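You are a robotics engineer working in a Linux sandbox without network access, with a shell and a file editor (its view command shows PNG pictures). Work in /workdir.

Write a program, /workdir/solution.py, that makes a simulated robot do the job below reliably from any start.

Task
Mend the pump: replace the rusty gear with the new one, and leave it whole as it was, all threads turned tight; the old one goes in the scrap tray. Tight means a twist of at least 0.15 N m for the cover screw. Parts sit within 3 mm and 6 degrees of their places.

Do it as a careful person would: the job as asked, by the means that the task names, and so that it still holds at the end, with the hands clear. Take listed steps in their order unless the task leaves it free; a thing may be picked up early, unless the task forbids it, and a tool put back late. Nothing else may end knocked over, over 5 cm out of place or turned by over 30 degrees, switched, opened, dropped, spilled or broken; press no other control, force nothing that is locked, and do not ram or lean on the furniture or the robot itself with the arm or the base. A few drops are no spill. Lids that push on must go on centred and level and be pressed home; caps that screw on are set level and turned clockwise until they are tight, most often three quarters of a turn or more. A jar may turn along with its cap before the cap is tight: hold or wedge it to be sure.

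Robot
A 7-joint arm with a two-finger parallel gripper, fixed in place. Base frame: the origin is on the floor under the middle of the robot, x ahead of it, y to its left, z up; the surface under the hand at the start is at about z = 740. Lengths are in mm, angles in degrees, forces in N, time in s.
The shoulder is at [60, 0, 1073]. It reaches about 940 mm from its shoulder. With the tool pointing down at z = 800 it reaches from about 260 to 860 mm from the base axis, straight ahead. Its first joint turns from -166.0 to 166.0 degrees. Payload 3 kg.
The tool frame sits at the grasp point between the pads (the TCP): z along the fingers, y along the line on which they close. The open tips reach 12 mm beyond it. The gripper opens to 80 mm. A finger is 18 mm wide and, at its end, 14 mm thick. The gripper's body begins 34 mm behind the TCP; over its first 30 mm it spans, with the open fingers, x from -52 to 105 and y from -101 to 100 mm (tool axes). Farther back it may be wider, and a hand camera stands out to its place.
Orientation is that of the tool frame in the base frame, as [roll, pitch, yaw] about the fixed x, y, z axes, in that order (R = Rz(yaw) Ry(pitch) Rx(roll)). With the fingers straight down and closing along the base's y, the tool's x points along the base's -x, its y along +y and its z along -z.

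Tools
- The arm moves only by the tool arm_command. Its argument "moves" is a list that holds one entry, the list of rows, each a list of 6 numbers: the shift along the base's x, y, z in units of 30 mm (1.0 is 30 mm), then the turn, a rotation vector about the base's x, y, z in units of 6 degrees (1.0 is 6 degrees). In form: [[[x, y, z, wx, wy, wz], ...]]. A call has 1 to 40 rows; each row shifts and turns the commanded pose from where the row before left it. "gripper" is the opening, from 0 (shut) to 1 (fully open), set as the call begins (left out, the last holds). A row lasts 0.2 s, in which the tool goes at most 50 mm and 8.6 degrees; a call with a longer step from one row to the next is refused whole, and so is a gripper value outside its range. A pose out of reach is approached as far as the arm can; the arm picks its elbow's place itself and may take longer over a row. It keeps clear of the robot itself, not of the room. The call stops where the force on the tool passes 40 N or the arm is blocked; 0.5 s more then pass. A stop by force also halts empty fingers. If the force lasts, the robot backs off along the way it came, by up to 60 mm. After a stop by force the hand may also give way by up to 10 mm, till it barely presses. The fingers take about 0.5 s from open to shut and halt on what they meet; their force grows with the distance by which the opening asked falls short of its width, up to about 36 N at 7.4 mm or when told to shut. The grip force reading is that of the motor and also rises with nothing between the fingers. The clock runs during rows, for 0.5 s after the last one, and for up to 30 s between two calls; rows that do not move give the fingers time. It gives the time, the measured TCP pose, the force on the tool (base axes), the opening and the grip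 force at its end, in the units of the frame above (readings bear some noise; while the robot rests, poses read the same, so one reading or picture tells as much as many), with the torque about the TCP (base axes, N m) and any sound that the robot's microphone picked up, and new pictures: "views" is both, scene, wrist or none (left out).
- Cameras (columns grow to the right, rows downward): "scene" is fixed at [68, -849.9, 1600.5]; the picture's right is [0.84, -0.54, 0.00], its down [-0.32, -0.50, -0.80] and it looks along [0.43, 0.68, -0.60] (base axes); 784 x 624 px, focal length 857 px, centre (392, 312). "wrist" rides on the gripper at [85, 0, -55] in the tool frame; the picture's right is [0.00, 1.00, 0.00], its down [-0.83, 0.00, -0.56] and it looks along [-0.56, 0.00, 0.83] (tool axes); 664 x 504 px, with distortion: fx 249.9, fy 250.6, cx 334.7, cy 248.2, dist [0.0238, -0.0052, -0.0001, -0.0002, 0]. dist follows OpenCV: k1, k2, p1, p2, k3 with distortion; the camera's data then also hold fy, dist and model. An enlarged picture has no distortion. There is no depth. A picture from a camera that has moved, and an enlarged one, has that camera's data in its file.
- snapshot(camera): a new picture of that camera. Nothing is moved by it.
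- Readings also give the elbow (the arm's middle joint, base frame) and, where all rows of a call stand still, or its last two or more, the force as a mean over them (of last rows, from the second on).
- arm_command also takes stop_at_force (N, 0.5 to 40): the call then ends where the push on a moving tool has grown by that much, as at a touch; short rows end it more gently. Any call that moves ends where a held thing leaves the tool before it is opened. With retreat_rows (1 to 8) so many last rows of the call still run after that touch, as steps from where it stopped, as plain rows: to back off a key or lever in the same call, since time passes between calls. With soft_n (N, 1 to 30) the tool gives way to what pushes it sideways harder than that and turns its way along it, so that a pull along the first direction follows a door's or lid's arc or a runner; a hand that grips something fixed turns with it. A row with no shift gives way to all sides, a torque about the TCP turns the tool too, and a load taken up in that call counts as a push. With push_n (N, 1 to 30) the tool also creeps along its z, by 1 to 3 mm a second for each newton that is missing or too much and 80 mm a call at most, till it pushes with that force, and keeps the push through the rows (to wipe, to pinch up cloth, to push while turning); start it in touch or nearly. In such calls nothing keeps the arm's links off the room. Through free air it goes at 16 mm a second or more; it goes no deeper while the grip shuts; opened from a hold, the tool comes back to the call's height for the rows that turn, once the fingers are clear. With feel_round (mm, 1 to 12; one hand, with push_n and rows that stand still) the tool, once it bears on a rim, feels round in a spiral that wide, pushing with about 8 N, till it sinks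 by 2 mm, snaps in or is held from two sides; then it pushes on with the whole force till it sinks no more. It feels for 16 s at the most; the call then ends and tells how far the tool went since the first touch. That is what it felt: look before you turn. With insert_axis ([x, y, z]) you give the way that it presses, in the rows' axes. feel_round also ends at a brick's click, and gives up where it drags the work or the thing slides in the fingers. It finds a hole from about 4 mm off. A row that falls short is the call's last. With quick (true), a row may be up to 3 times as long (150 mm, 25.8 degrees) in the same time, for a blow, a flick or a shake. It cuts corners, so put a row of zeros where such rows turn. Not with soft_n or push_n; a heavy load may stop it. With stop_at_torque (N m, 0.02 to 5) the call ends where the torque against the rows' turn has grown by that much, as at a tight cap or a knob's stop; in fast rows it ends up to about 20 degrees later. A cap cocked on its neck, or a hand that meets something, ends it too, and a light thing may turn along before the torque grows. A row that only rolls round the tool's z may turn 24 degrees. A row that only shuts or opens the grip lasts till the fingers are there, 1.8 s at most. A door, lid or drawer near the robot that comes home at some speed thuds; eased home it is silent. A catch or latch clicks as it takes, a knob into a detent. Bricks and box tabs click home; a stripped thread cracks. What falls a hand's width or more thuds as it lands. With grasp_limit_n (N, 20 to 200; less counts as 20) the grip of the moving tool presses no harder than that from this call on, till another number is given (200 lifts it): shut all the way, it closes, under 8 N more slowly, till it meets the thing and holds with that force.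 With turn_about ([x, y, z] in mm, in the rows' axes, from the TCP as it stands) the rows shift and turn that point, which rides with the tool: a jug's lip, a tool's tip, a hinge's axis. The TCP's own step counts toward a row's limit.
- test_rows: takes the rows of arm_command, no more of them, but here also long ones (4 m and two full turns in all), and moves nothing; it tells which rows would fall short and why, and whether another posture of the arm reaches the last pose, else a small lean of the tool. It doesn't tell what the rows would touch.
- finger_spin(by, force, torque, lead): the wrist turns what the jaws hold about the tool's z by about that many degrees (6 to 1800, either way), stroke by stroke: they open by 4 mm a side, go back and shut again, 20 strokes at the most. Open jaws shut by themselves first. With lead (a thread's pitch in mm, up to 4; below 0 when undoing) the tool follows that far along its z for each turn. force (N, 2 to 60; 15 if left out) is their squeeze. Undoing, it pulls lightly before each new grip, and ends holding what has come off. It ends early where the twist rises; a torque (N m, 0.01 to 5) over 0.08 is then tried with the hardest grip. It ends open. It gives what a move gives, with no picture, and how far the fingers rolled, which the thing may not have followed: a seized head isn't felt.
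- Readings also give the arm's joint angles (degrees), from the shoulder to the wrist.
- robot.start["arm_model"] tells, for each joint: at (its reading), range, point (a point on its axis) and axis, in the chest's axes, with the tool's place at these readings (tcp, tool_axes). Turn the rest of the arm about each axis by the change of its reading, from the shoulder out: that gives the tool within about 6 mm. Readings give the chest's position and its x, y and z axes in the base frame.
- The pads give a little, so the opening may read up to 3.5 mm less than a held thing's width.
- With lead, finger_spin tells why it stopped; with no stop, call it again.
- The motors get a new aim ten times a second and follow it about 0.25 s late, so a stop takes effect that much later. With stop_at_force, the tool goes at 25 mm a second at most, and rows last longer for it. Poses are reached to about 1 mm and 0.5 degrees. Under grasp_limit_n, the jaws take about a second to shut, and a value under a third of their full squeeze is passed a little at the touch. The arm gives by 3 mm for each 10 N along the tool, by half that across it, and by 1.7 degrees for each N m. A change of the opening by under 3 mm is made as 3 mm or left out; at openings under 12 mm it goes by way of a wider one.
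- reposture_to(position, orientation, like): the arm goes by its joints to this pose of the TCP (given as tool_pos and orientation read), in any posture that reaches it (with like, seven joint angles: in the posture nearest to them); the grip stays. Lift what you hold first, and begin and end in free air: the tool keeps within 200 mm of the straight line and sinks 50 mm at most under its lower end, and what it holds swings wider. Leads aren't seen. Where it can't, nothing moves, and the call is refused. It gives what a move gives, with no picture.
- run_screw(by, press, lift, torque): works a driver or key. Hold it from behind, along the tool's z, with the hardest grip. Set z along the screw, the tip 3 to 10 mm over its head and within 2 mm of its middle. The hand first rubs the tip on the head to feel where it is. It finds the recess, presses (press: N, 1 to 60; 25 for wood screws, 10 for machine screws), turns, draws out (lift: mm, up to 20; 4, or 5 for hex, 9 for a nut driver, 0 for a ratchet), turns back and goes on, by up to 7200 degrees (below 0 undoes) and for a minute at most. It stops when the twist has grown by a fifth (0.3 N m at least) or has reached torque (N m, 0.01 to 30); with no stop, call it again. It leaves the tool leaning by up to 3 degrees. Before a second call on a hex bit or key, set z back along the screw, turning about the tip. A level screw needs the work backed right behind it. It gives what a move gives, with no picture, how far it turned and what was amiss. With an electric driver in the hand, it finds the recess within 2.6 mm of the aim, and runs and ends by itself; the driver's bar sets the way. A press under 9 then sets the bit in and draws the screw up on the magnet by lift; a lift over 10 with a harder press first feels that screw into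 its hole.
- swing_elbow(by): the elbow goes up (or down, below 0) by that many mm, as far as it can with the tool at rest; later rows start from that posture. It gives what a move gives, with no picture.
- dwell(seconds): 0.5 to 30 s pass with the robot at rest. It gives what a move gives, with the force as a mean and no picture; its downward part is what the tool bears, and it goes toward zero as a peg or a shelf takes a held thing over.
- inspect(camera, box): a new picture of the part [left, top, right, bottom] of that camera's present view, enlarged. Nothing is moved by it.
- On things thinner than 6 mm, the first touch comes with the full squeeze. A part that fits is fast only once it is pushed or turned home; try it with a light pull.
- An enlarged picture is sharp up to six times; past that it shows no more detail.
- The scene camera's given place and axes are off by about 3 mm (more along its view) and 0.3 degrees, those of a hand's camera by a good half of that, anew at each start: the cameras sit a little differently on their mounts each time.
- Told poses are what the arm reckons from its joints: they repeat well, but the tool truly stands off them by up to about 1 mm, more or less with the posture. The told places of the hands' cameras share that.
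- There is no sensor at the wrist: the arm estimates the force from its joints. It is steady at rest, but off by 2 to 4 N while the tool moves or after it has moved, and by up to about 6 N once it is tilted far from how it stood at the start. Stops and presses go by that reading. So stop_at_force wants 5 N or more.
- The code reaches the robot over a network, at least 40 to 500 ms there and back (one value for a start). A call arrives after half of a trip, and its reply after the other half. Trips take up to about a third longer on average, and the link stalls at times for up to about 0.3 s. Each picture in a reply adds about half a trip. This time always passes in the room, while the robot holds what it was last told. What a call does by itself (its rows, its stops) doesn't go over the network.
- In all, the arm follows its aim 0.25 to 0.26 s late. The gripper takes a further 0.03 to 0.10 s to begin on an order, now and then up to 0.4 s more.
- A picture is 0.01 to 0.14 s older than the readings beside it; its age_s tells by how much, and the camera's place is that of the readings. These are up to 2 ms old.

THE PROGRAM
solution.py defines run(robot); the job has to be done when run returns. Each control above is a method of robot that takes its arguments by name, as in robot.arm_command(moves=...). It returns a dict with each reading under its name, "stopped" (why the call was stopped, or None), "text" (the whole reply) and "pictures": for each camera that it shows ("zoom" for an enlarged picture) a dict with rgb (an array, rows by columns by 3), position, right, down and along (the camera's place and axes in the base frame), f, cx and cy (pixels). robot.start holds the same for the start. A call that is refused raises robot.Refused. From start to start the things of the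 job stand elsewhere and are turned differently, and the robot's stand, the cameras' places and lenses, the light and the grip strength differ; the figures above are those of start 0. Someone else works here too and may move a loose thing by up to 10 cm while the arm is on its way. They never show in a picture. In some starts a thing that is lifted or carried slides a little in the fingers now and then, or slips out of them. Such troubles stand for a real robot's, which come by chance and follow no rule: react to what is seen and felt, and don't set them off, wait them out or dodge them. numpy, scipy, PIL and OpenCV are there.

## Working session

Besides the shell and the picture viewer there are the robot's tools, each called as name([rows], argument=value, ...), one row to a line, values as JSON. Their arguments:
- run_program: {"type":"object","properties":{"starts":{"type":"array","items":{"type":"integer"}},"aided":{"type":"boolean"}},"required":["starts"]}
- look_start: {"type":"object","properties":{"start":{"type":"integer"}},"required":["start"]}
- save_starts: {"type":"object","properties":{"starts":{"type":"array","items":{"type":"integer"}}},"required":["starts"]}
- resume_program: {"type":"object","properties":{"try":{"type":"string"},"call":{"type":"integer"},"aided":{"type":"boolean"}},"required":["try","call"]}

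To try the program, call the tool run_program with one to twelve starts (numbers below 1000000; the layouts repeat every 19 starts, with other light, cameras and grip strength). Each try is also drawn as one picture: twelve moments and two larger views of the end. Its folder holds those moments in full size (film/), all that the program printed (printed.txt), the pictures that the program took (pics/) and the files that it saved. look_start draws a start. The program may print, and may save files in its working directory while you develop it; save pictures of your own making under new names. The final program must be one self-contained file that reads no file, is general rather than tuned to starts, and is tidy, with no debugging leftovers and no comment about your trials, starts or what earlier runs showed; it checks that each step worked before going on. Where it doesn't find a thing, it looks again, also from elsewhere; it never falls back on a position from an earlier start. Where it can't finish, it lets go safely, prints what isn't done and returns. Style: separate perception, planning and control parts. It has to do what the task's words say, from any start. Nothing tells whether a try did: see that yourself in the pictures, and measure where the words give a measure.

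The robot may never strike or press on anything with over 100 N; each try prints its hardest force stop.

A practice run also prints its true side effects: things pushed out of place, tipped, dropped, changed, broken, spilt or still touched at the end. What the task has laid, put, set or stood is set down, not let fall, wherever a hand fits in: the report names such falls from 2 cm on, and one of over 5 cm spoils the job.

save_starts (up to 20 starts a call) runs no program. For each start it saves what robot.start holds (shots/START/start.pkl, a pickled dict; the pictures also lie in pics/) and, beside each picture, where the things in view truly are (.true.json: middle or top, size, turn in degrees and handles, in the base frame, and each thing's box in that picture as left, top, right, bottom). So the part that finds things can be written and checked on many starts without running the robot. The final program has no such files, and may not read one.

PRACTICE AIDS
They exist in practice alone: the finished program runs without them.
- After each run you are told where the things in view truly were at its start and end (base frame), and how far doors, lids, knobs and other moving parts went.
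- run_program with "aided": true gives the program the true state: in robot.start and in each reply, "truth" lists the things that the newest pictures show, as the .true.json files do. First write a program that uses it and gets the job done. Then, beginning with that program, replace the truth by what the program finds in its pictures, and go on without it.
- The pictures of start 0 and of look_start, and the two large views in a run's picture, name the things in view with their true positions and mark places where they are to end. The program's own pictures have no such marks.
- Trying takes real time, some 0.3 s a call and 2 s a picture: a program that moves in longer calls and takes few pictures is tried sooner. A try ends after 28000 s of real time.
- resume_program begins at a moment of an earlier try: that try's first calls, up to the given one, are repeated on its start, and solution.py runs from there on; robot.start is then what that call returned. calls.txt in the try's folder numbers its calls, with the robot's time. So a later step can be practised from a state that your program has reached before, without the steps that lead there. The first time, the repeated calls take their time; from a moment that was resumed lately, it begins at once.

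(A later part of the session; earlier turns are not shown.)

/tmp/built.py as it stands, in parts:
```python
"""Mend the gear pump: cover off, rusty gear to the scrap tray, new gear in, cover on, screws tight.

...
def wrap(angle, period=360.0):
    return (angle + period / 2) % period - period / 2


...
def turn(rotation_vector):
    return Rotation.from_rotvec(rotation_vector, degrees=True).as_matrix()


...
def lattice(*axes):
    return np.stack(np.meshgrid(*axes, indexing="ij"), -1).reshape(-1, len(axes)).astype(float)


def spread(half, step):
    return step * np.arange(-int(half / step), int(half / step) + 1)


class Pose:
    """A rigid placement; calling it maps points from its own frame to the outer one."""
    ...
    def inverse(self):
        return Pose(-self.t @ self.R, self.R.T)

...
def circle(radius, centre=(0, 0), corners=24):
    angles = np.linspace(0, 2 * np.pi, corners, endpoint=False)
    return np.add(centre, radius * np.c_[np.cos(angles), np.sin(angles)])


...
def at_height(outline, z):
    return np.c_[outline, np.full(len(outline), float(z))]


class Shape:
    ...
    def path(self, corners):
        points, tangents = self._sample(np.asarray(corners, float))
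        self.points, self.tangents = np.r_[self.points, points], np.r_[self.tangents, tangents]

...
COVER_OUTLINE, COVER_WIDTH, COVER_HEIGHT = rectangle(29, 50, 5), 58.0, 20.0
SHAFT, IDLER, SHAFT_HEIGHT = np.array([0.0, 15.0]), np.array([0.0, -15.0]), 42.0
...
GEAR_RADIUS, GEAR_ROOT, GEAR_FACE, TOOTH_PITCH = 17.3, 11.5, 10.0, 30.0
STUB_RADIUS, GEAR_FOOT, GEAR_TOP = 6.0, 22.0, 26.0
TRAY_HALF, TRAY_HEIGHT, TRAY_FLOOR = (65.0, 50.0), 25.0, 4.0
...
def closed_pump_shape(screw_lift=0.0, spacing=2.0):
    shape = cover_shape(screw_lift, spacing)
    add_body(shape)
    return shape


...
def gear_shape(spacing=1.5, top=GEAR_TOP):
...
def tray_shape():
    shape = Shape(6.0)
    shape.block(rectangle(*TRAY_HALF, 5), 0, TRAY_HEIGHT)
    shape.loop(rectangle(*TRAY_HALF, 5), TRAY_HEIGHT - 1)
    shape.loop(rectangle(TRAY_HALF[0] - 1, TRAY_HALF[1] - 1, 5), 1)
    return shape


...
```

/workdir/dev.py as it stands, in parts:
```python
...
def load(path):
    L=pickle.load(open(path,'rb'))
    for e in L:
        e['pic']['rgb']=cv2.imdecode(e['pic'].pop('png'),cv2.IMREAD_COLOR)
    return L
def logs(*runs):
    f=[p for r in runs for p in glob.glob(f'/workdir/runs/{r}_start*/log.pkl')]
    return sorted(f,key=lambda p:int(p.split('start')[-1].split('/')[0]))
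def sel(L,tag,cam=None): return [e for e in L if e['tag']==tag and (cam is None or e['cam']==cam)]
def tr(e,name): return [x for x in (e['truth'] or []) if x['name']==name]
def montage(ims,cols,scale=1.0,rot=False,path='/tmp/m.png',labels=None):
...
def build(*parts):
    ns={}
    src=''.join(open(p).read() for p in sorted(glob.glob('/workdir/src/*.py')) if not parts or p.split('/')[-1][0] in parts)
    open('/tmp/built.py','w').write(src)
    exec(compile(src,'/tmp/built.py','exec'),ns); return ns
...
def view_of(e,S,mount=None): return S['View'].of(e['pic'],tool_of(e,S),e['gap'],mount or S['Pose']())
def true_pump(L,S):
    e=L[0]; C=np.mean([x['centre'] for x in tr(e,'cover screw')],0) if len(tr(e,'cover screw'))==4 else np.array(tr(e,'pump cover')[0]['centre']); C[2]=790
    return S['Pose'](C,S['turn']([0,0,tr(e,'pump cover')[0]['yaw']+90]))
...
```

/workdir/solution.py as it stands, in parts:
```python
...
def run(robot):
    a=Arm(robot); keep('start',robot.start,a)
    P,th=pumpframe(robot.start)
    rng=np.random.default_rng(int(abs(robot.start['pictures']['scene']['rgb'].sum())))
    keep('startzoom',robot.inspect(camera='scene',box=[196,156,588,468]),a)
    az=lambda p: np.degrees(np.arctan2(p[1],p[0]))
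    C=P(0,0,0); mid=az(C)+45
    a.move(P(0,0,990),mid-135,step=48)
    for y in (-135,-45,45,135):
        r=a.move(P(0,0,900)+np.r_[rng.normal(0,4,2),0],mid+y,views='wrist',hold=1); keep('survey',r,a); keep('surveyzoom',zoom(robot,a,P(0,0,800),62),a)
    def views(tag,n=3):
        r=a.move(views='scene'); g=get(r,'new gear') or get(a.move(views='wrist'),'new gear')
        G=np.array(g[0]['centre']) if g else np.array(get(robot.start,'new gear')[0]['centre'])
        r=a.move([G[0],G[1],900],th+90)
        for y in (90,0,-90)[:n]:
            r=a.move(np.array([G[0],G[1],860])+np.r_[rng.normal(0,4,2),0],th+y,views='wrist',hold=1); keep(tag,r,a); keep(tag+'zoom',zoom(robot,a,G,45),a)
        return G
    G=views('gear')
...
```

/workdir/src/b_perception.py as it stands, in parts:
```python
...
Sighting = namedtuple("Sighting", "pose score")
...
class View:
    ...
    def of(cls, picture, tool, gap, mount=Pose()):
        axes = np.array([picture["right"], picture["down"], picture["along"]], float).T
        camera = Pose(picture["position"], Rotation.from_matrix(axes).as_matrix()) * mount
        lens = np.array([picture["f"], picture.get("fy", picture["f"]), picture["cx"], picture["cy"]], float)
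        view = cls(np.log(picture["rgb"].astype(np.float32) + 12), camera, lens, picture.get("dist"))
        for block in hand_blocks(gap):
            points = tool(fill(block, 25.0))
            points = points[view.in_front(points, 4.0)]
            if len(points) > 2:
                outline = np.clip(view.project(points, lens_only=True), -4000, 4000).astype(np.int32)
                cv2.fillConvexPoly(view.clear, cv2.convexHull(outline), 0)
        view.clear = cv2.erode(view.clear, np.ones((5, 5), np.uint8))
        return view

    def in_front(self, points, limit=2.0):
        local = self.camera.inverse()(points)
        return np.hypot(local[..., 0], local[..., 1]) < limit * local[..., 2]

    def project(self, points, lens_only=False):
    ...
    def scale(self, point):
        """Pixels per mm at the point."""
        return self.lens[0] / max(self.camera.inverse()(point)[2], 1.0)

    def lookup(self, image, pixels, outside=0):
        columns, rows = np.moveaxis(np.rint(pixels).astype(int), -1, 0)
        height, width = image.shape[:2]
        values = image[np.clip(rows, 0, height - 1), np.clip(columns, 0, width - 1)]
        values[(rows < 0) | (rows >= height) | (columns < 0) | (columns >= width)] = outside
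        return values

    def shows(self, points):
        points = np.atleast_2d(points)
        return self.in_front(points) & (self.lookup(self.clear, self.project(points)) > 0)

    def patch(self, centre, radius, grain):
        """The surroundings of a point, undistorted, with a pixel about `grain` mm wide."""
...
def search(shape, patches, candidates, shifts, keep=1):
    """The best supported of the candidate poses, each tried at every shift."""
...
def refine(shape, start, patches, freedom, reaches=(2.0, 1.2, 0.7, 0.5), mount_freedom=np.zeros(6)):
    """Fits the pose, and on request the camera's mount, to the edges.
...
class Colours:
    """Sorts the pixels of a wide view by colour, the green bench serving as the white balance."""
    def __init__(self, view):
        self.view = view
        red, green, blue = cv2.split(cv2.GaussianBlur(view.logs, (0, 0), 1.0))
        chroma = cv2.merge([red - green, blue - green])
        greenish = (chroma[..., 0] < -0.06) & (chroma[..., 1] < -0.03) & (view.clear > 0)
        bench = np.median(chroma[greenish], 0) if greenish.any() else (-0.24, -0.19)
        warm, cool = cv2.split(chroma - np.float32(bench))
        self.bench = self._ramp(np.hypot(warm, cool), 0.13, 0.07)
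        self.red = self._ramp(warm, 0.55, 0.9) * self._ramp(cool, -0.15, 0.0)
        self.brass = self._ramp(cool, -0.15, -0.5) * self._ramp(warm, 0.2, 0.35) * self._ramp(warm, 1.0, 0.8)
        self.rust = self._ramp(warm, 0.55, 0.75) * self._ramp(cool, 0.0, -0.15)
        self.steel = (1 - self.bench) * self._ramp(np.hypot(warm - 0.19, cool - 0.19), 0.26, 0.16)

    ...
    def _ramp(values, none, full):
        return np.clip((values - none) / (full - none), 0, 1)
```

View /tmp/m.png

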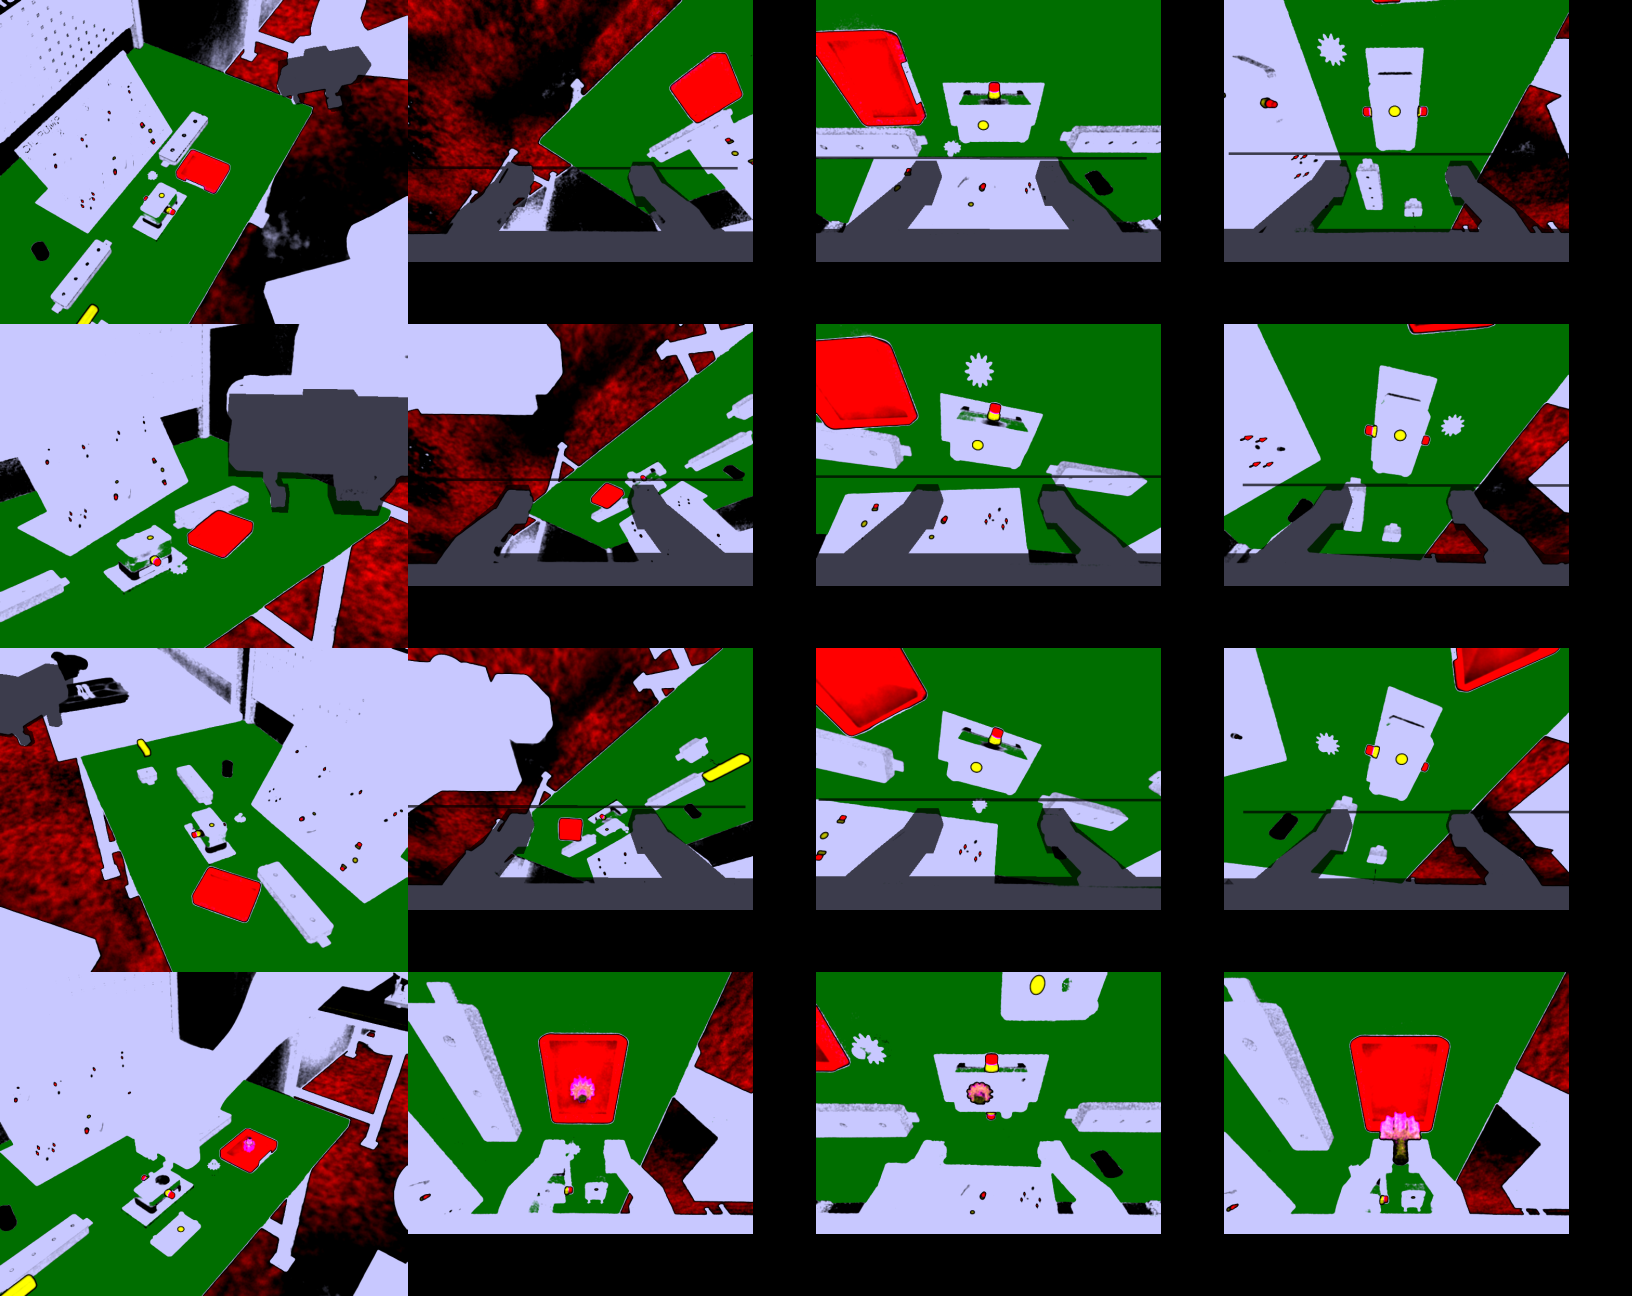

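```bash
cd /workdir; python3 - <<'EOF'
p='src/b_perception.py'; s=open(p).read()
s=s.replace("points = points[view.in_front(points, 4.0)]","points = points[view.in_front(points, 4.0) & (camera.inverse()(points)[:, 2] > 20)]")
s=s.replace('''        self.red = self._ramp(warm, 0.55, 0.9) * self._ramp(cool, -0.15, 0.0)
''','''        self.red = self._ramp(warm, 0.55, 0.9) * self._ramp(cool, -0.1, 0.05)
        self.floor = self._ramp(warm, 0.35, 0.45) * self._ramp(cool, 0.0, 0.1)
''').replace("self.rust = self._ramp(warm, 0.55, 0.75) * self._ramp(cool, 0.0, -0.15)","self.rust = self._ramp(warm, 0.5, 0.65) * self._ramp(cool, 0.05, -0.1)")
s+='''

class Survey:
    """Wide views of the bench round a point, laid over one another on a grid."""

    CELL = 4.0

    def __init__(self, views, centre, half):
        self.views, self.colours = views, [Colours(view) for view in views]
        steps = spread(half, self.CELL)
        self.grid = (lattice(steps, steps) + centre[:2]).reshape(len(steps), -1, 2)

    def spots(self, colour, z, radius, count):
        """The places at a height where a colour forms a spot of about that radius, best first."""
        points = at_height(self.grid.reshape(-1, 2), z)
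        total, weight = np.zeros((2, len(points)))
        for colours in self.colours:
            view = colours.view
            shown = view.shows(points) / np.linalg.norm(points - view.camera.t, axis=1) ** 2
            total += shown * view.lookup(getattr(colours, colour), view.project(points))
            weight += shown
        layer = (total / np.maximum(weight, 1e-12)).reshape(self.grid.shape[:2])
        sigma = radius / self.CELL
        contrast = ndimage.gaussian_filter(layer, 0.45 * sigma) - ndimage.gaussian_filter(layer, 1.2 * sigma)
        peaks = (contrast == ndimage.maximum_filter(contrast, int(2 * sigma) + 1)) & (contrast > 0.03)
        return at_height(self.grid[peaks][np.argsort(-contrast[peaks])[:count]], z)

    def patches(self, centre, radius, grain, count=3):
        """Cut-outs round a point from the views that show it largest."""
        shown = [view for view in self.views if view.shows(centre)[0]]
        shown.sort(key=lambda view: -view.scale(centre))
        return [view.patch(centre, radius, grain) for view in shown[:count]]

    def heights(self, level):
        """How high things may stand on each cell: up to where some view sees bench or floor."""
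        cells = self.grid.reshape(-1, 2)
        heights, filled = np.full(len(cells), level), np.arange(len(cells))
        bare = [cv2.erode(((np.maximum(c.bench, c.floor * (1 - c.red)) > 0.5) & (c.view.clear > 0)).astype(np.uint8),
                          np.ones((3, 3), np.uint8), iterations=1 + int(c.view.lens[0] / 250)) for c in self.colours]
        for z in level + np.arange(3, 270, 5.0):
            for view, mask in zip(self.views, bare):
                points = at_height(cells[filled], z)
                filled = filled[~(view.in_front(points) & (view.lookup(mask, view.project(points)) > 0))]
            heights[filled] = z + 4
        return heights.reshape(self.grid.shape[:2])


def level_poses(place, yaws):
    return [Pose(place, turn(Z * yaw)) for yaw in yaws]


def level_shifts(half, step):
    return lattice(spread(half, step), spread(half, step), [0])


def best(sightings):
    return max(sightings, key=lambda sighting: sighting.score, default=Sighting(None, 0.0))


def rank_by_plug(survey, shape, z):
    """Sightings of the cover with its underside at a height, sought round each brass spot."""
    found = []
    for plug in survey.spots("brass", z + COVER_HEIGHT, 8.0, 8):
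        patches = survey.patches(plug, 115.0, 1.2, 2)
        if patches:
            poses = [pose * Pose((*-IDLER, -COVER_HEIGHT)) for pose in level_poses(plug, np.arange(0, 360, 4))]
            rough = search(shape, patches, poses, level_shifts(5, 1.25))[0]
            found.append(refine(shape, rough.pose, patches, (3, 3, 0, 0, 0, 3), (3.0, 2.0))[0])
    return sorted(found, key=lambda sighting: -sighting.score)


def find_tray(survey, level):
    shape, found = tray_shape(), []
    for spot in survey.spots("red", level + TRAY_HEIGHT / 2, 55.0, 3):
        patches = survey.patches(spot, 110.0, 2.0)
        if patches:
            poses = level_poses((*spot[:2], level), np.arange(0, 180, 4))
            rough = search(shape, patches, poses, level_shifts(20, 2.5))[0]
            found.append(refine(shape, rough.pose, patches, (5, 5, 0, 0, 0, 4), (5.0, 3.0))[0])
    return best(found)


GEAR, ROUGH_GEAR = gear_shape(), gear_shape(3.0)
RESTING_TILTS = (0.0, 46.0, 90.0, 126.0, 180.0)


def gear_at_rest(place, level, tilt, heading):
    """The gear leaning by a tilt towards a heading, with two teeth downmost, touching a level."""
    R = turn(Z * heading) @ turn(Y * tilt) @ turn(Z * TOOTH_PITCH / 2)
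    ends = [at_height(circle(STUB_RADIUS - 1), z) for z in (-GEAR_FOOT, GEAR_TOP)]
    return Pose((*place[:2], level - (np.concatenate(GEAR.corners + ends) @ R[2]).min()), R)


def gear_guesses(place, level, tilts):
    poses = []
    for tilt in tilts:
        count = int(round(24 * np.sin(np.radians(tilt))))
        headings = np.arange(count) * 360 / count if count else np.arange(4) * TOOTH_PITCH / 4
        poses += [gear_at_rest(place, level, tilt, heading) for heading in headings]
    return poses


def rank_gears(survey, colour, level):
    """Rough sightings of a gear of that colour, one for each likely spot."""
    found = []
    for spot in survey.spots(colour, level + 24, 18.0, 8):
        patches = survey.patches(spot, 55.0, 0.9)
        if patches:
            found += search(ROUGH_GEAR, patches, gear_guesses(spot, level, RESTING_TILTS), level_shifts(12, 1.5))
    return sorted(found, key=lambda sighting: -sighting.score)


def fit_gear(views, place, level, tilts=RESTING_TILTS, rise=0.0):
    """The gear near a place, from close views; it may lie up to `rise` above the level."""
    rough = [view.patch(place, 70.0, 0.7) for view in views]
    shifts = lattice(spread(12, 1.5), spread(12, 1.5), np.arange(0, rise + 1, 2.0))
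    guesses = search(ROUGH_GEAR, rough, gear_guesses(place, level, tilts), shifts, keep=6)
    fine = [view.patch(guesses[0].pose.t, 50.0, 0.3) for view in views]
    freedom = (3, 3, 2, 8, 8, 8) if len(views) > 1 else (3, 3, 0.3, 0.5, 0.5, 8)
    return best(refine(GEAR, guess.pose, fine, freedom, (2.0, 1.5, 1.0, 0.6))[0] for guess in guesses)
'''
open(p,'w').write(s)
EOF
cat > /tmp/t3.py <<'EOF'
import sys,time; sys.path.insert(0,'/workdir')
from dev import *
S=build('a','b'); globals().update(S); np.set_printoptions(precision=1,suppress=True,linewidth=170)
shape=closed_pump_shape(); rough=closed_pump_shape(spacing=3.0); ims=[]
for f in logs('016','017')[int(sys.argv[1])::2]:
    L=load(f); T=true_pump(L,S); t0=time.time()
    sv=Survey([view_of(e,S) for e in sel(L,'start','scene')],np.zeros(2),900)
    r=rank_by_plug(sv,rough,790)
    print(f[-10:-8],'pump',(r[0].pose.t-T.t)[:2],round(wrap(r[0].pose.yaw-T.yaw),1),[round(x.score,2) for x in r[:3]],round(time.time()-t0,1),end=' | ')
    P=[view_of(e,S).patch(T([0,0,20]),75,0.25) for e in sel(L,'surveyzoom')]
    s,m=refine(shape,T,P,(5,5,0.5,.5,.5,3),(5,3,2,1.2,0.7,0.5,0.5),(1.5,1.5,1.5,.15,.15,.15))
    t0=time.time()
    sv=Survey([view_of(e,S,m) for e in sel(L,'survey')+sel(L,'start','wrist')]+[view_of(e,S) for e in sel(L,'start','scene')],T.t,420)
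    g=rank_gears(sv,'steel',740); G=tr(L[0],'new gear')[0]
    print(round(s.score,2),'gear',g[0].pose.t-G['centre'],round(g[0].pose.tilt),[round(x.score,2) for x in g[:3]],round(time.time()-t0,1),end=' | ')
    t=find_tray(sv,740); Y_=tr(L[0],'scrap tray')[0]
    print('tray',(t.pose.t-Y_['centre'])[:2],round(wrap(t.pose.yaw-Y_['yaw'],180)),round(t.score,2))
    H=sv.heights(740.); ims.append(cv2.applyColorMap(np.clip((H[::-1,::-1]-740)*2,0,255).astype('u1'),cv2.COLORMAP_TURBO)[:,:,::-1].copy())
montage([cv2.resize(i,None,fx=2,fy=2,interpolation=0) for i in ims[:8]],4,path=f'/tmp/m{sys.argv[1]}.png')
EOF
export OMP_NUM_THREADS=1 OPENBLAS_NUM_THREADS=1; python3 /tmp/t3.py 0 > /tmp/o0 2>&1 & sleep 1; python3 /tmp/t3.py 1 > /tmp/o1 2>&1; wait; cat /tmp/o0 /tmp/o1
```

```text
38 pump [1.3 4.5] 0.1 [0.79, 0.2, 0.15] 2.0 | 0.8 gear [-1.5  2.  -2. ] 0 [0.36, 0.23, 0.2] 4.2 | tray [0.1 1.5] 1 0.85
40 pump [1.4 6.9] -0.3 [0.77, 0.23, 0.15] 2.8 | 0.8 gear [ 0. -2. -2.] 0 [0.25, 0.16, 0.13] 4.8 | Traceback (most recent call last):
  File "/tmp/t3.py", line 16, in <module>
    t=find_tray(sv,740); Y_=tr(L[0],'scrap tray')[0]
                            ~~~~~~~~~~~~~~~~~~~~~^^^
IndexError: list index out of range
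39 pump [ 2.3 -1.9] -0.4 [0.83, 0.25, 0.17] 3.4 | 0.79 gear [-2.  0. -2.] 0 [0.4, 0.15, 0.15] 5.5 | Traceback (most recent call last):
  File "/tmp/t3.py", line 16, in <module>
    t=find_tray(sv,740); Y_=tr(L[0],'scrap tray')[0]
                            ~~~~~~~~~~~~~~~~~~~~~^^^
IndexError: list index out of range
```

View /tmp/m0.png

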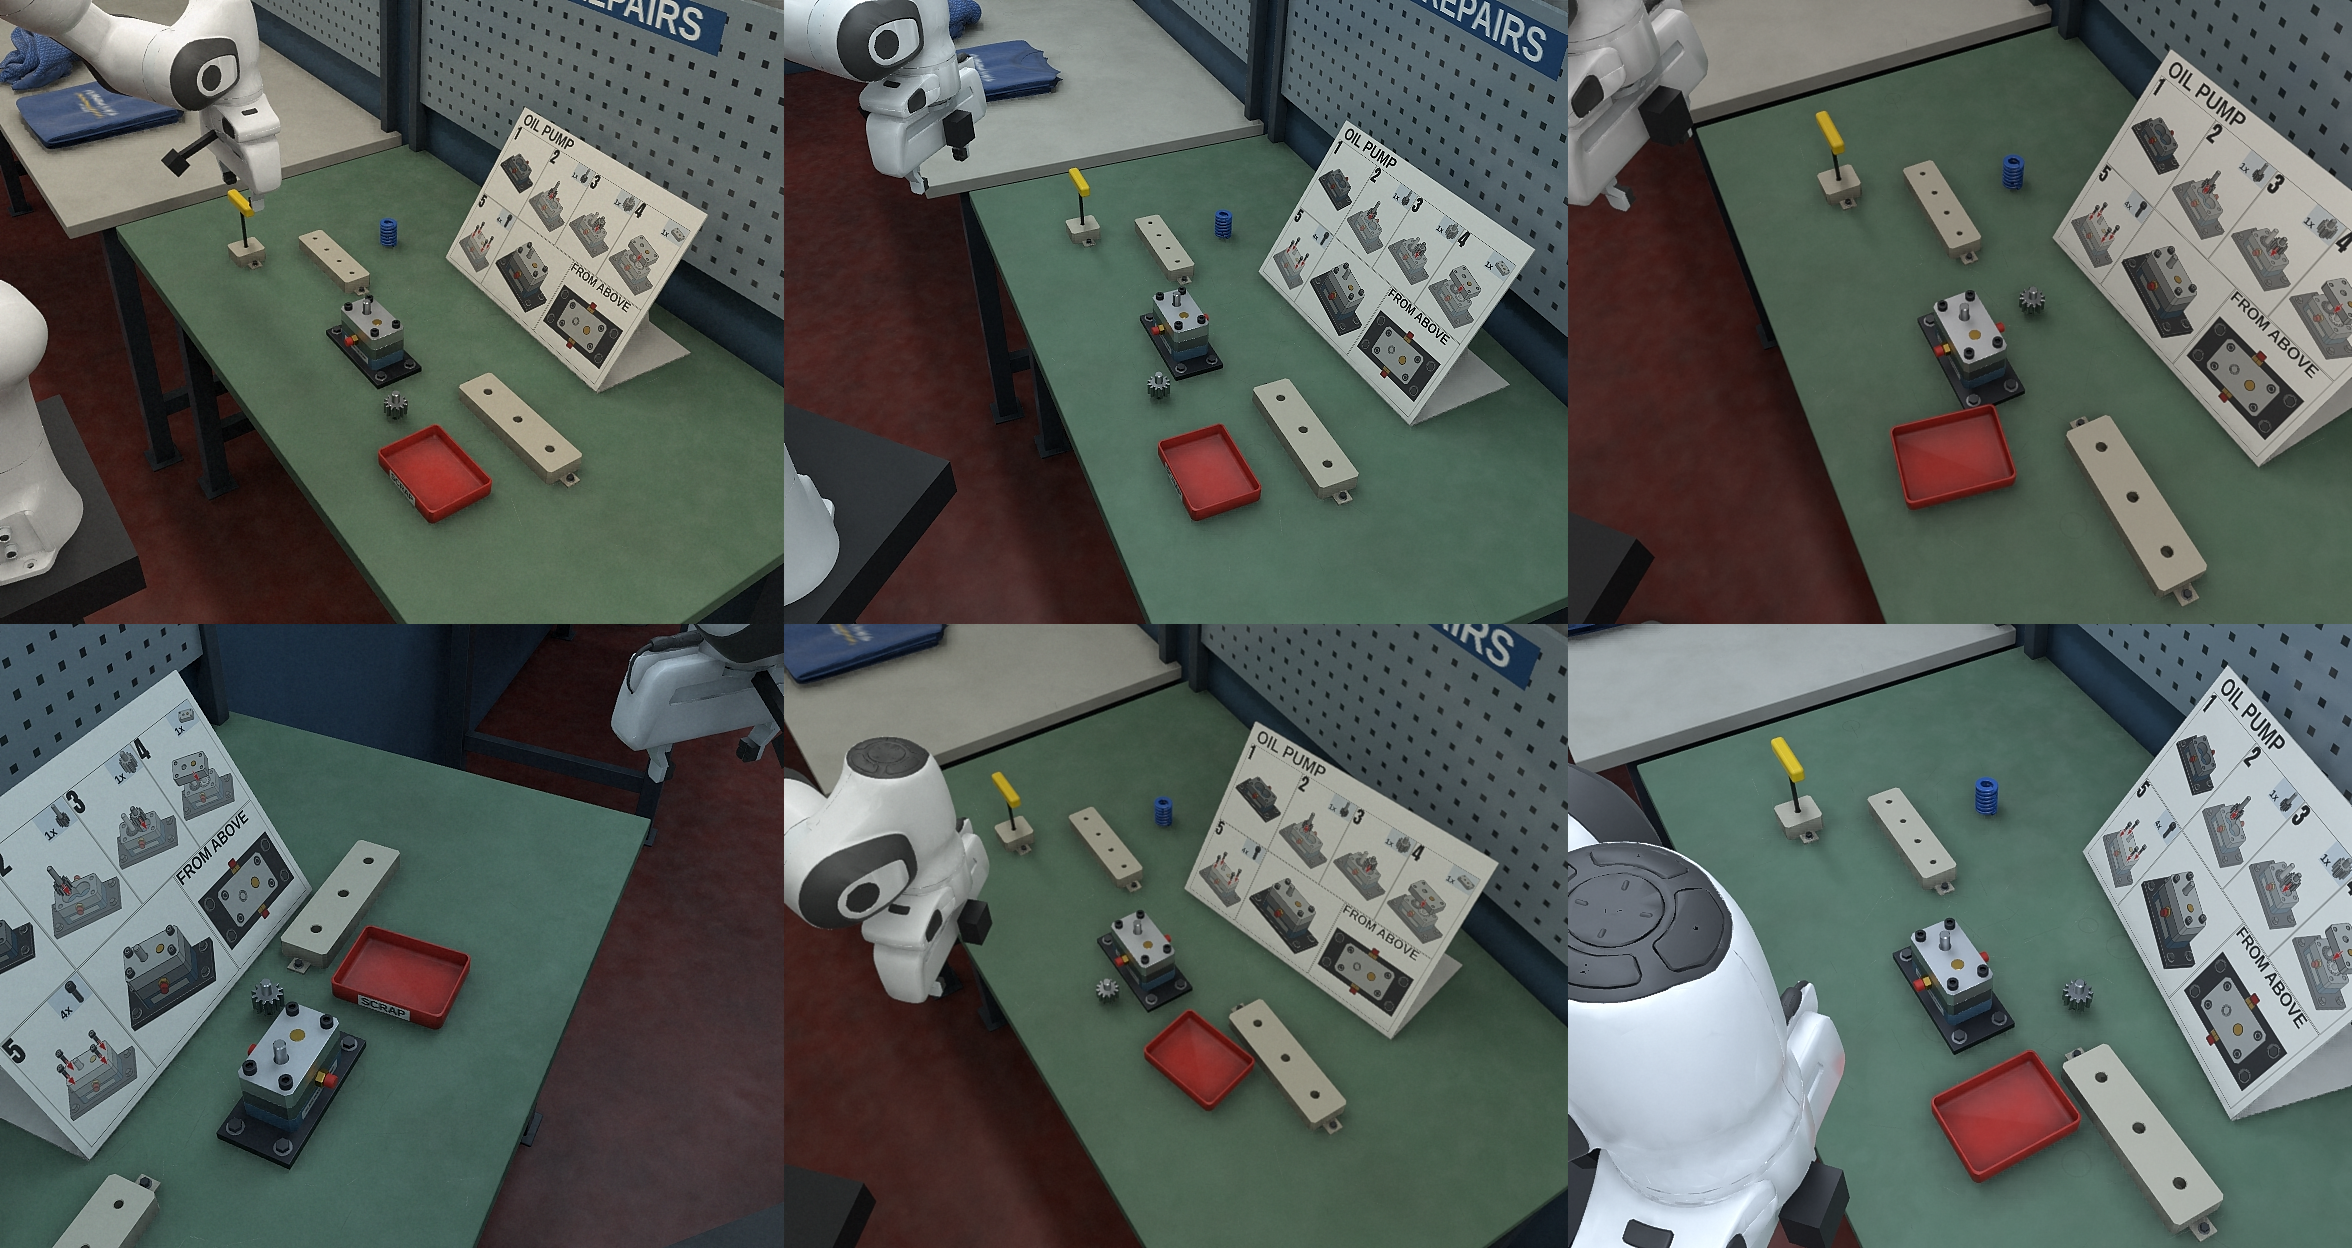

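```bash
cd /workdir; rm -f /tmp/m0.png /tmp/m1.png; sed -i "s/Y_=tr(L\[0\],'scrap tray')\[0\]/Y_=tr(L[0],'pump scrap')[0]/; s/Y_\['centre'\]/Y_['top']/" /tmp/t3.py; export OMP_NUM_THREADS=1 OPENBLAS_NUM_THREADS=1; python3 /tmp/t3.py 0 > /tmp/o0 2>&1 & sleep 1; python3 /tmp/t3.py 1 > /tmp/o1 2>&1; wait; cat /tmp/o0 /tmp/o1
```

```text
38 pump [1.3 4.5] 0.1 [0.79, 0.2, 0.15] 2.0 | 0.8 gear [-1.5  2.  -2. ] 0 [0.36, 0.23, 0.2] 4.3 | tray [0.1 1.5] 1 0.85
40 pump [1.4 6.9] -0.3 [0.77, 0.23, 0.15] 3.2 | 0.8 gear [ 0. -2. -2.] 0 [0.25, 0.16, 0.13] 5.6 | tray [ 1.  -0.3] 0 0.68
42 pump [1.5 2.9] 0.4 [0.75, 0.21, 0.16] 2.8 | 0.79 gear [ 1.5 -0.5 -2. ] 0 [0.34, 0.22, 0.19] 4.5 | tray [ 2.6 -0.5] -1 0.86
44 pump [-2.3  2.2] -0.1 [0.83, 0.26, 0.2] 3.1 | 0.79 gear [-1.5  0.  -2. ] 0 [0.38, 0.16, 0.16] 5.1 | tray [-1.4 -1.1] -1 0.82
46 pump [-1.  -3.5] -0.2 [0.8, 0.21, 0.2] 3.0 | 0.78 gear [-341.2  143.5   -7.2] 90 [0.23, 0.22, 0.21] 4.4 | tray [-1.4 -1.4] -1 0.95
48 pump [-0.6 -1.2] -0.2 [0.83, 0.21, 0.19] 2.7 | 0.78 gear [-1.2  1.  -2. ] 0 [0.31, 0.24, 0.2] 4.4 | tray [ 0.2 -1.4] -1 0.77
50 pump [-1. -0.] 0.3 [0.81, 0.29, 0.17] 3.3 | 0.8 gear [-410.   -78.5   -7.2] 90 [0.32, 0.26, 0.19] 6.1 | tray [-0.2  0.5] 0 0.84
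52 pump [-4.4 -4.3] 0.1 [0.83, 0.21, 0.2] 4.0 | 0.79 gear [-1.5  1.  -2. ] 0 [0.25, 0.22, 0.16] 5.2 | tray [-3.   0.4] -1 0.74
54 pump [-2.3  6.5] -0.0 [0.85, 0.24, 0.15] 4.4 | 0.79 gear [-0.5  0.5 -2. ] 0 [0.32, 0.19, 0.18] 6.8 | tray [ 3.8 -4.9] -1 0.64
56 pump [2.5 8.7] -0.2 [0.86, 0.26, 0.26] 3.8 | 0.79 gear [ 0.5  0.5 -2. ] 0 [0.36, 0.25, 0.14] 5.3 | tray [2.  1.5] 1 0.9
39 pump [ 2.3 -1.9] -0.4 [0.83, 0.25, 0.17] 3.1 | 0.79 gear [-2.  0. -2.] 0 [0.4, 0.15, 0.15] 5.6 | tray [-2.2 -1. ] -1 0.79
41 pump [-2.5 10.4] 0.0 [0.83, 0.27, 0.26] 3.2 | 0.81 gear [275.5 422.5  -4.9] 46 [0.3, 0.27, 0.27] 4.0 | tray [ 1.4 -0.1] 1 0.82
43 pump [3.7 2. ] -0.0 [0.82, 0.25, 0.18] 2.3 | 0.78 gear [-418.   207.2   -7.2] 90 [0.23, 0.22, 0.22] 3.8 | tray [1.6 1.5] -2 0.74
45 pump [-1.4  1.7] -0.2 [0.84, 0.23, 0.18] 3.3 | 0.8 gear [-481.5 -348.5   -7.2] 90 [0.31, 0.28, 0.26] 5.1 | tray [-2.2 -0. ] 0 0.88
47 pump [1.  5.2] 0.0 [0.83, 0.21, 0.21] 2.7 | 0.79 gear [-609.   328.    -7.2] 90 [0.24, 0.22, 0.18] 3.8 | tray [0.8 1.3] 1 0.8
49 pump [-0.8 -1.9] 0.1 [0.8, 0.18, 0.17] 4.4 | 0.79 gear [ 1.  -0.5 -2. ] 0 [0.28, 0.16, 0.14] 4.7 | tray [ 0.6 -0.6] 0 0.83
51 pump [0.4 2.4] -0.2 [0.84, 0.19, 0.14] 1.4 | 0.79 gear [-0.5 -0.2 -2. ] 0 [0.29, 0.23, 0.22] 4.2 | tray [ 0.1 -0. ] 0 0.85
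53 pump [-3.1  1. ] 0.5 [0.79, 0.19, 0.17] 3.4 | 0.8 gear [-377.   414.5   -7.2] 90 [0.39, 0.25, 0.24] 5.7 | tray [-167.3  682.8] -1 0.54
55 pump [-5.6  4.4] -0.0 [0.75, 0.19, 0.15] 3.0 | 0.76 gear [ 2.5 -0.5 -2. ] 0 [0.24, 0.16, 0.15] 6.2 | tray [-4.8  1.6] 0 0.73
```

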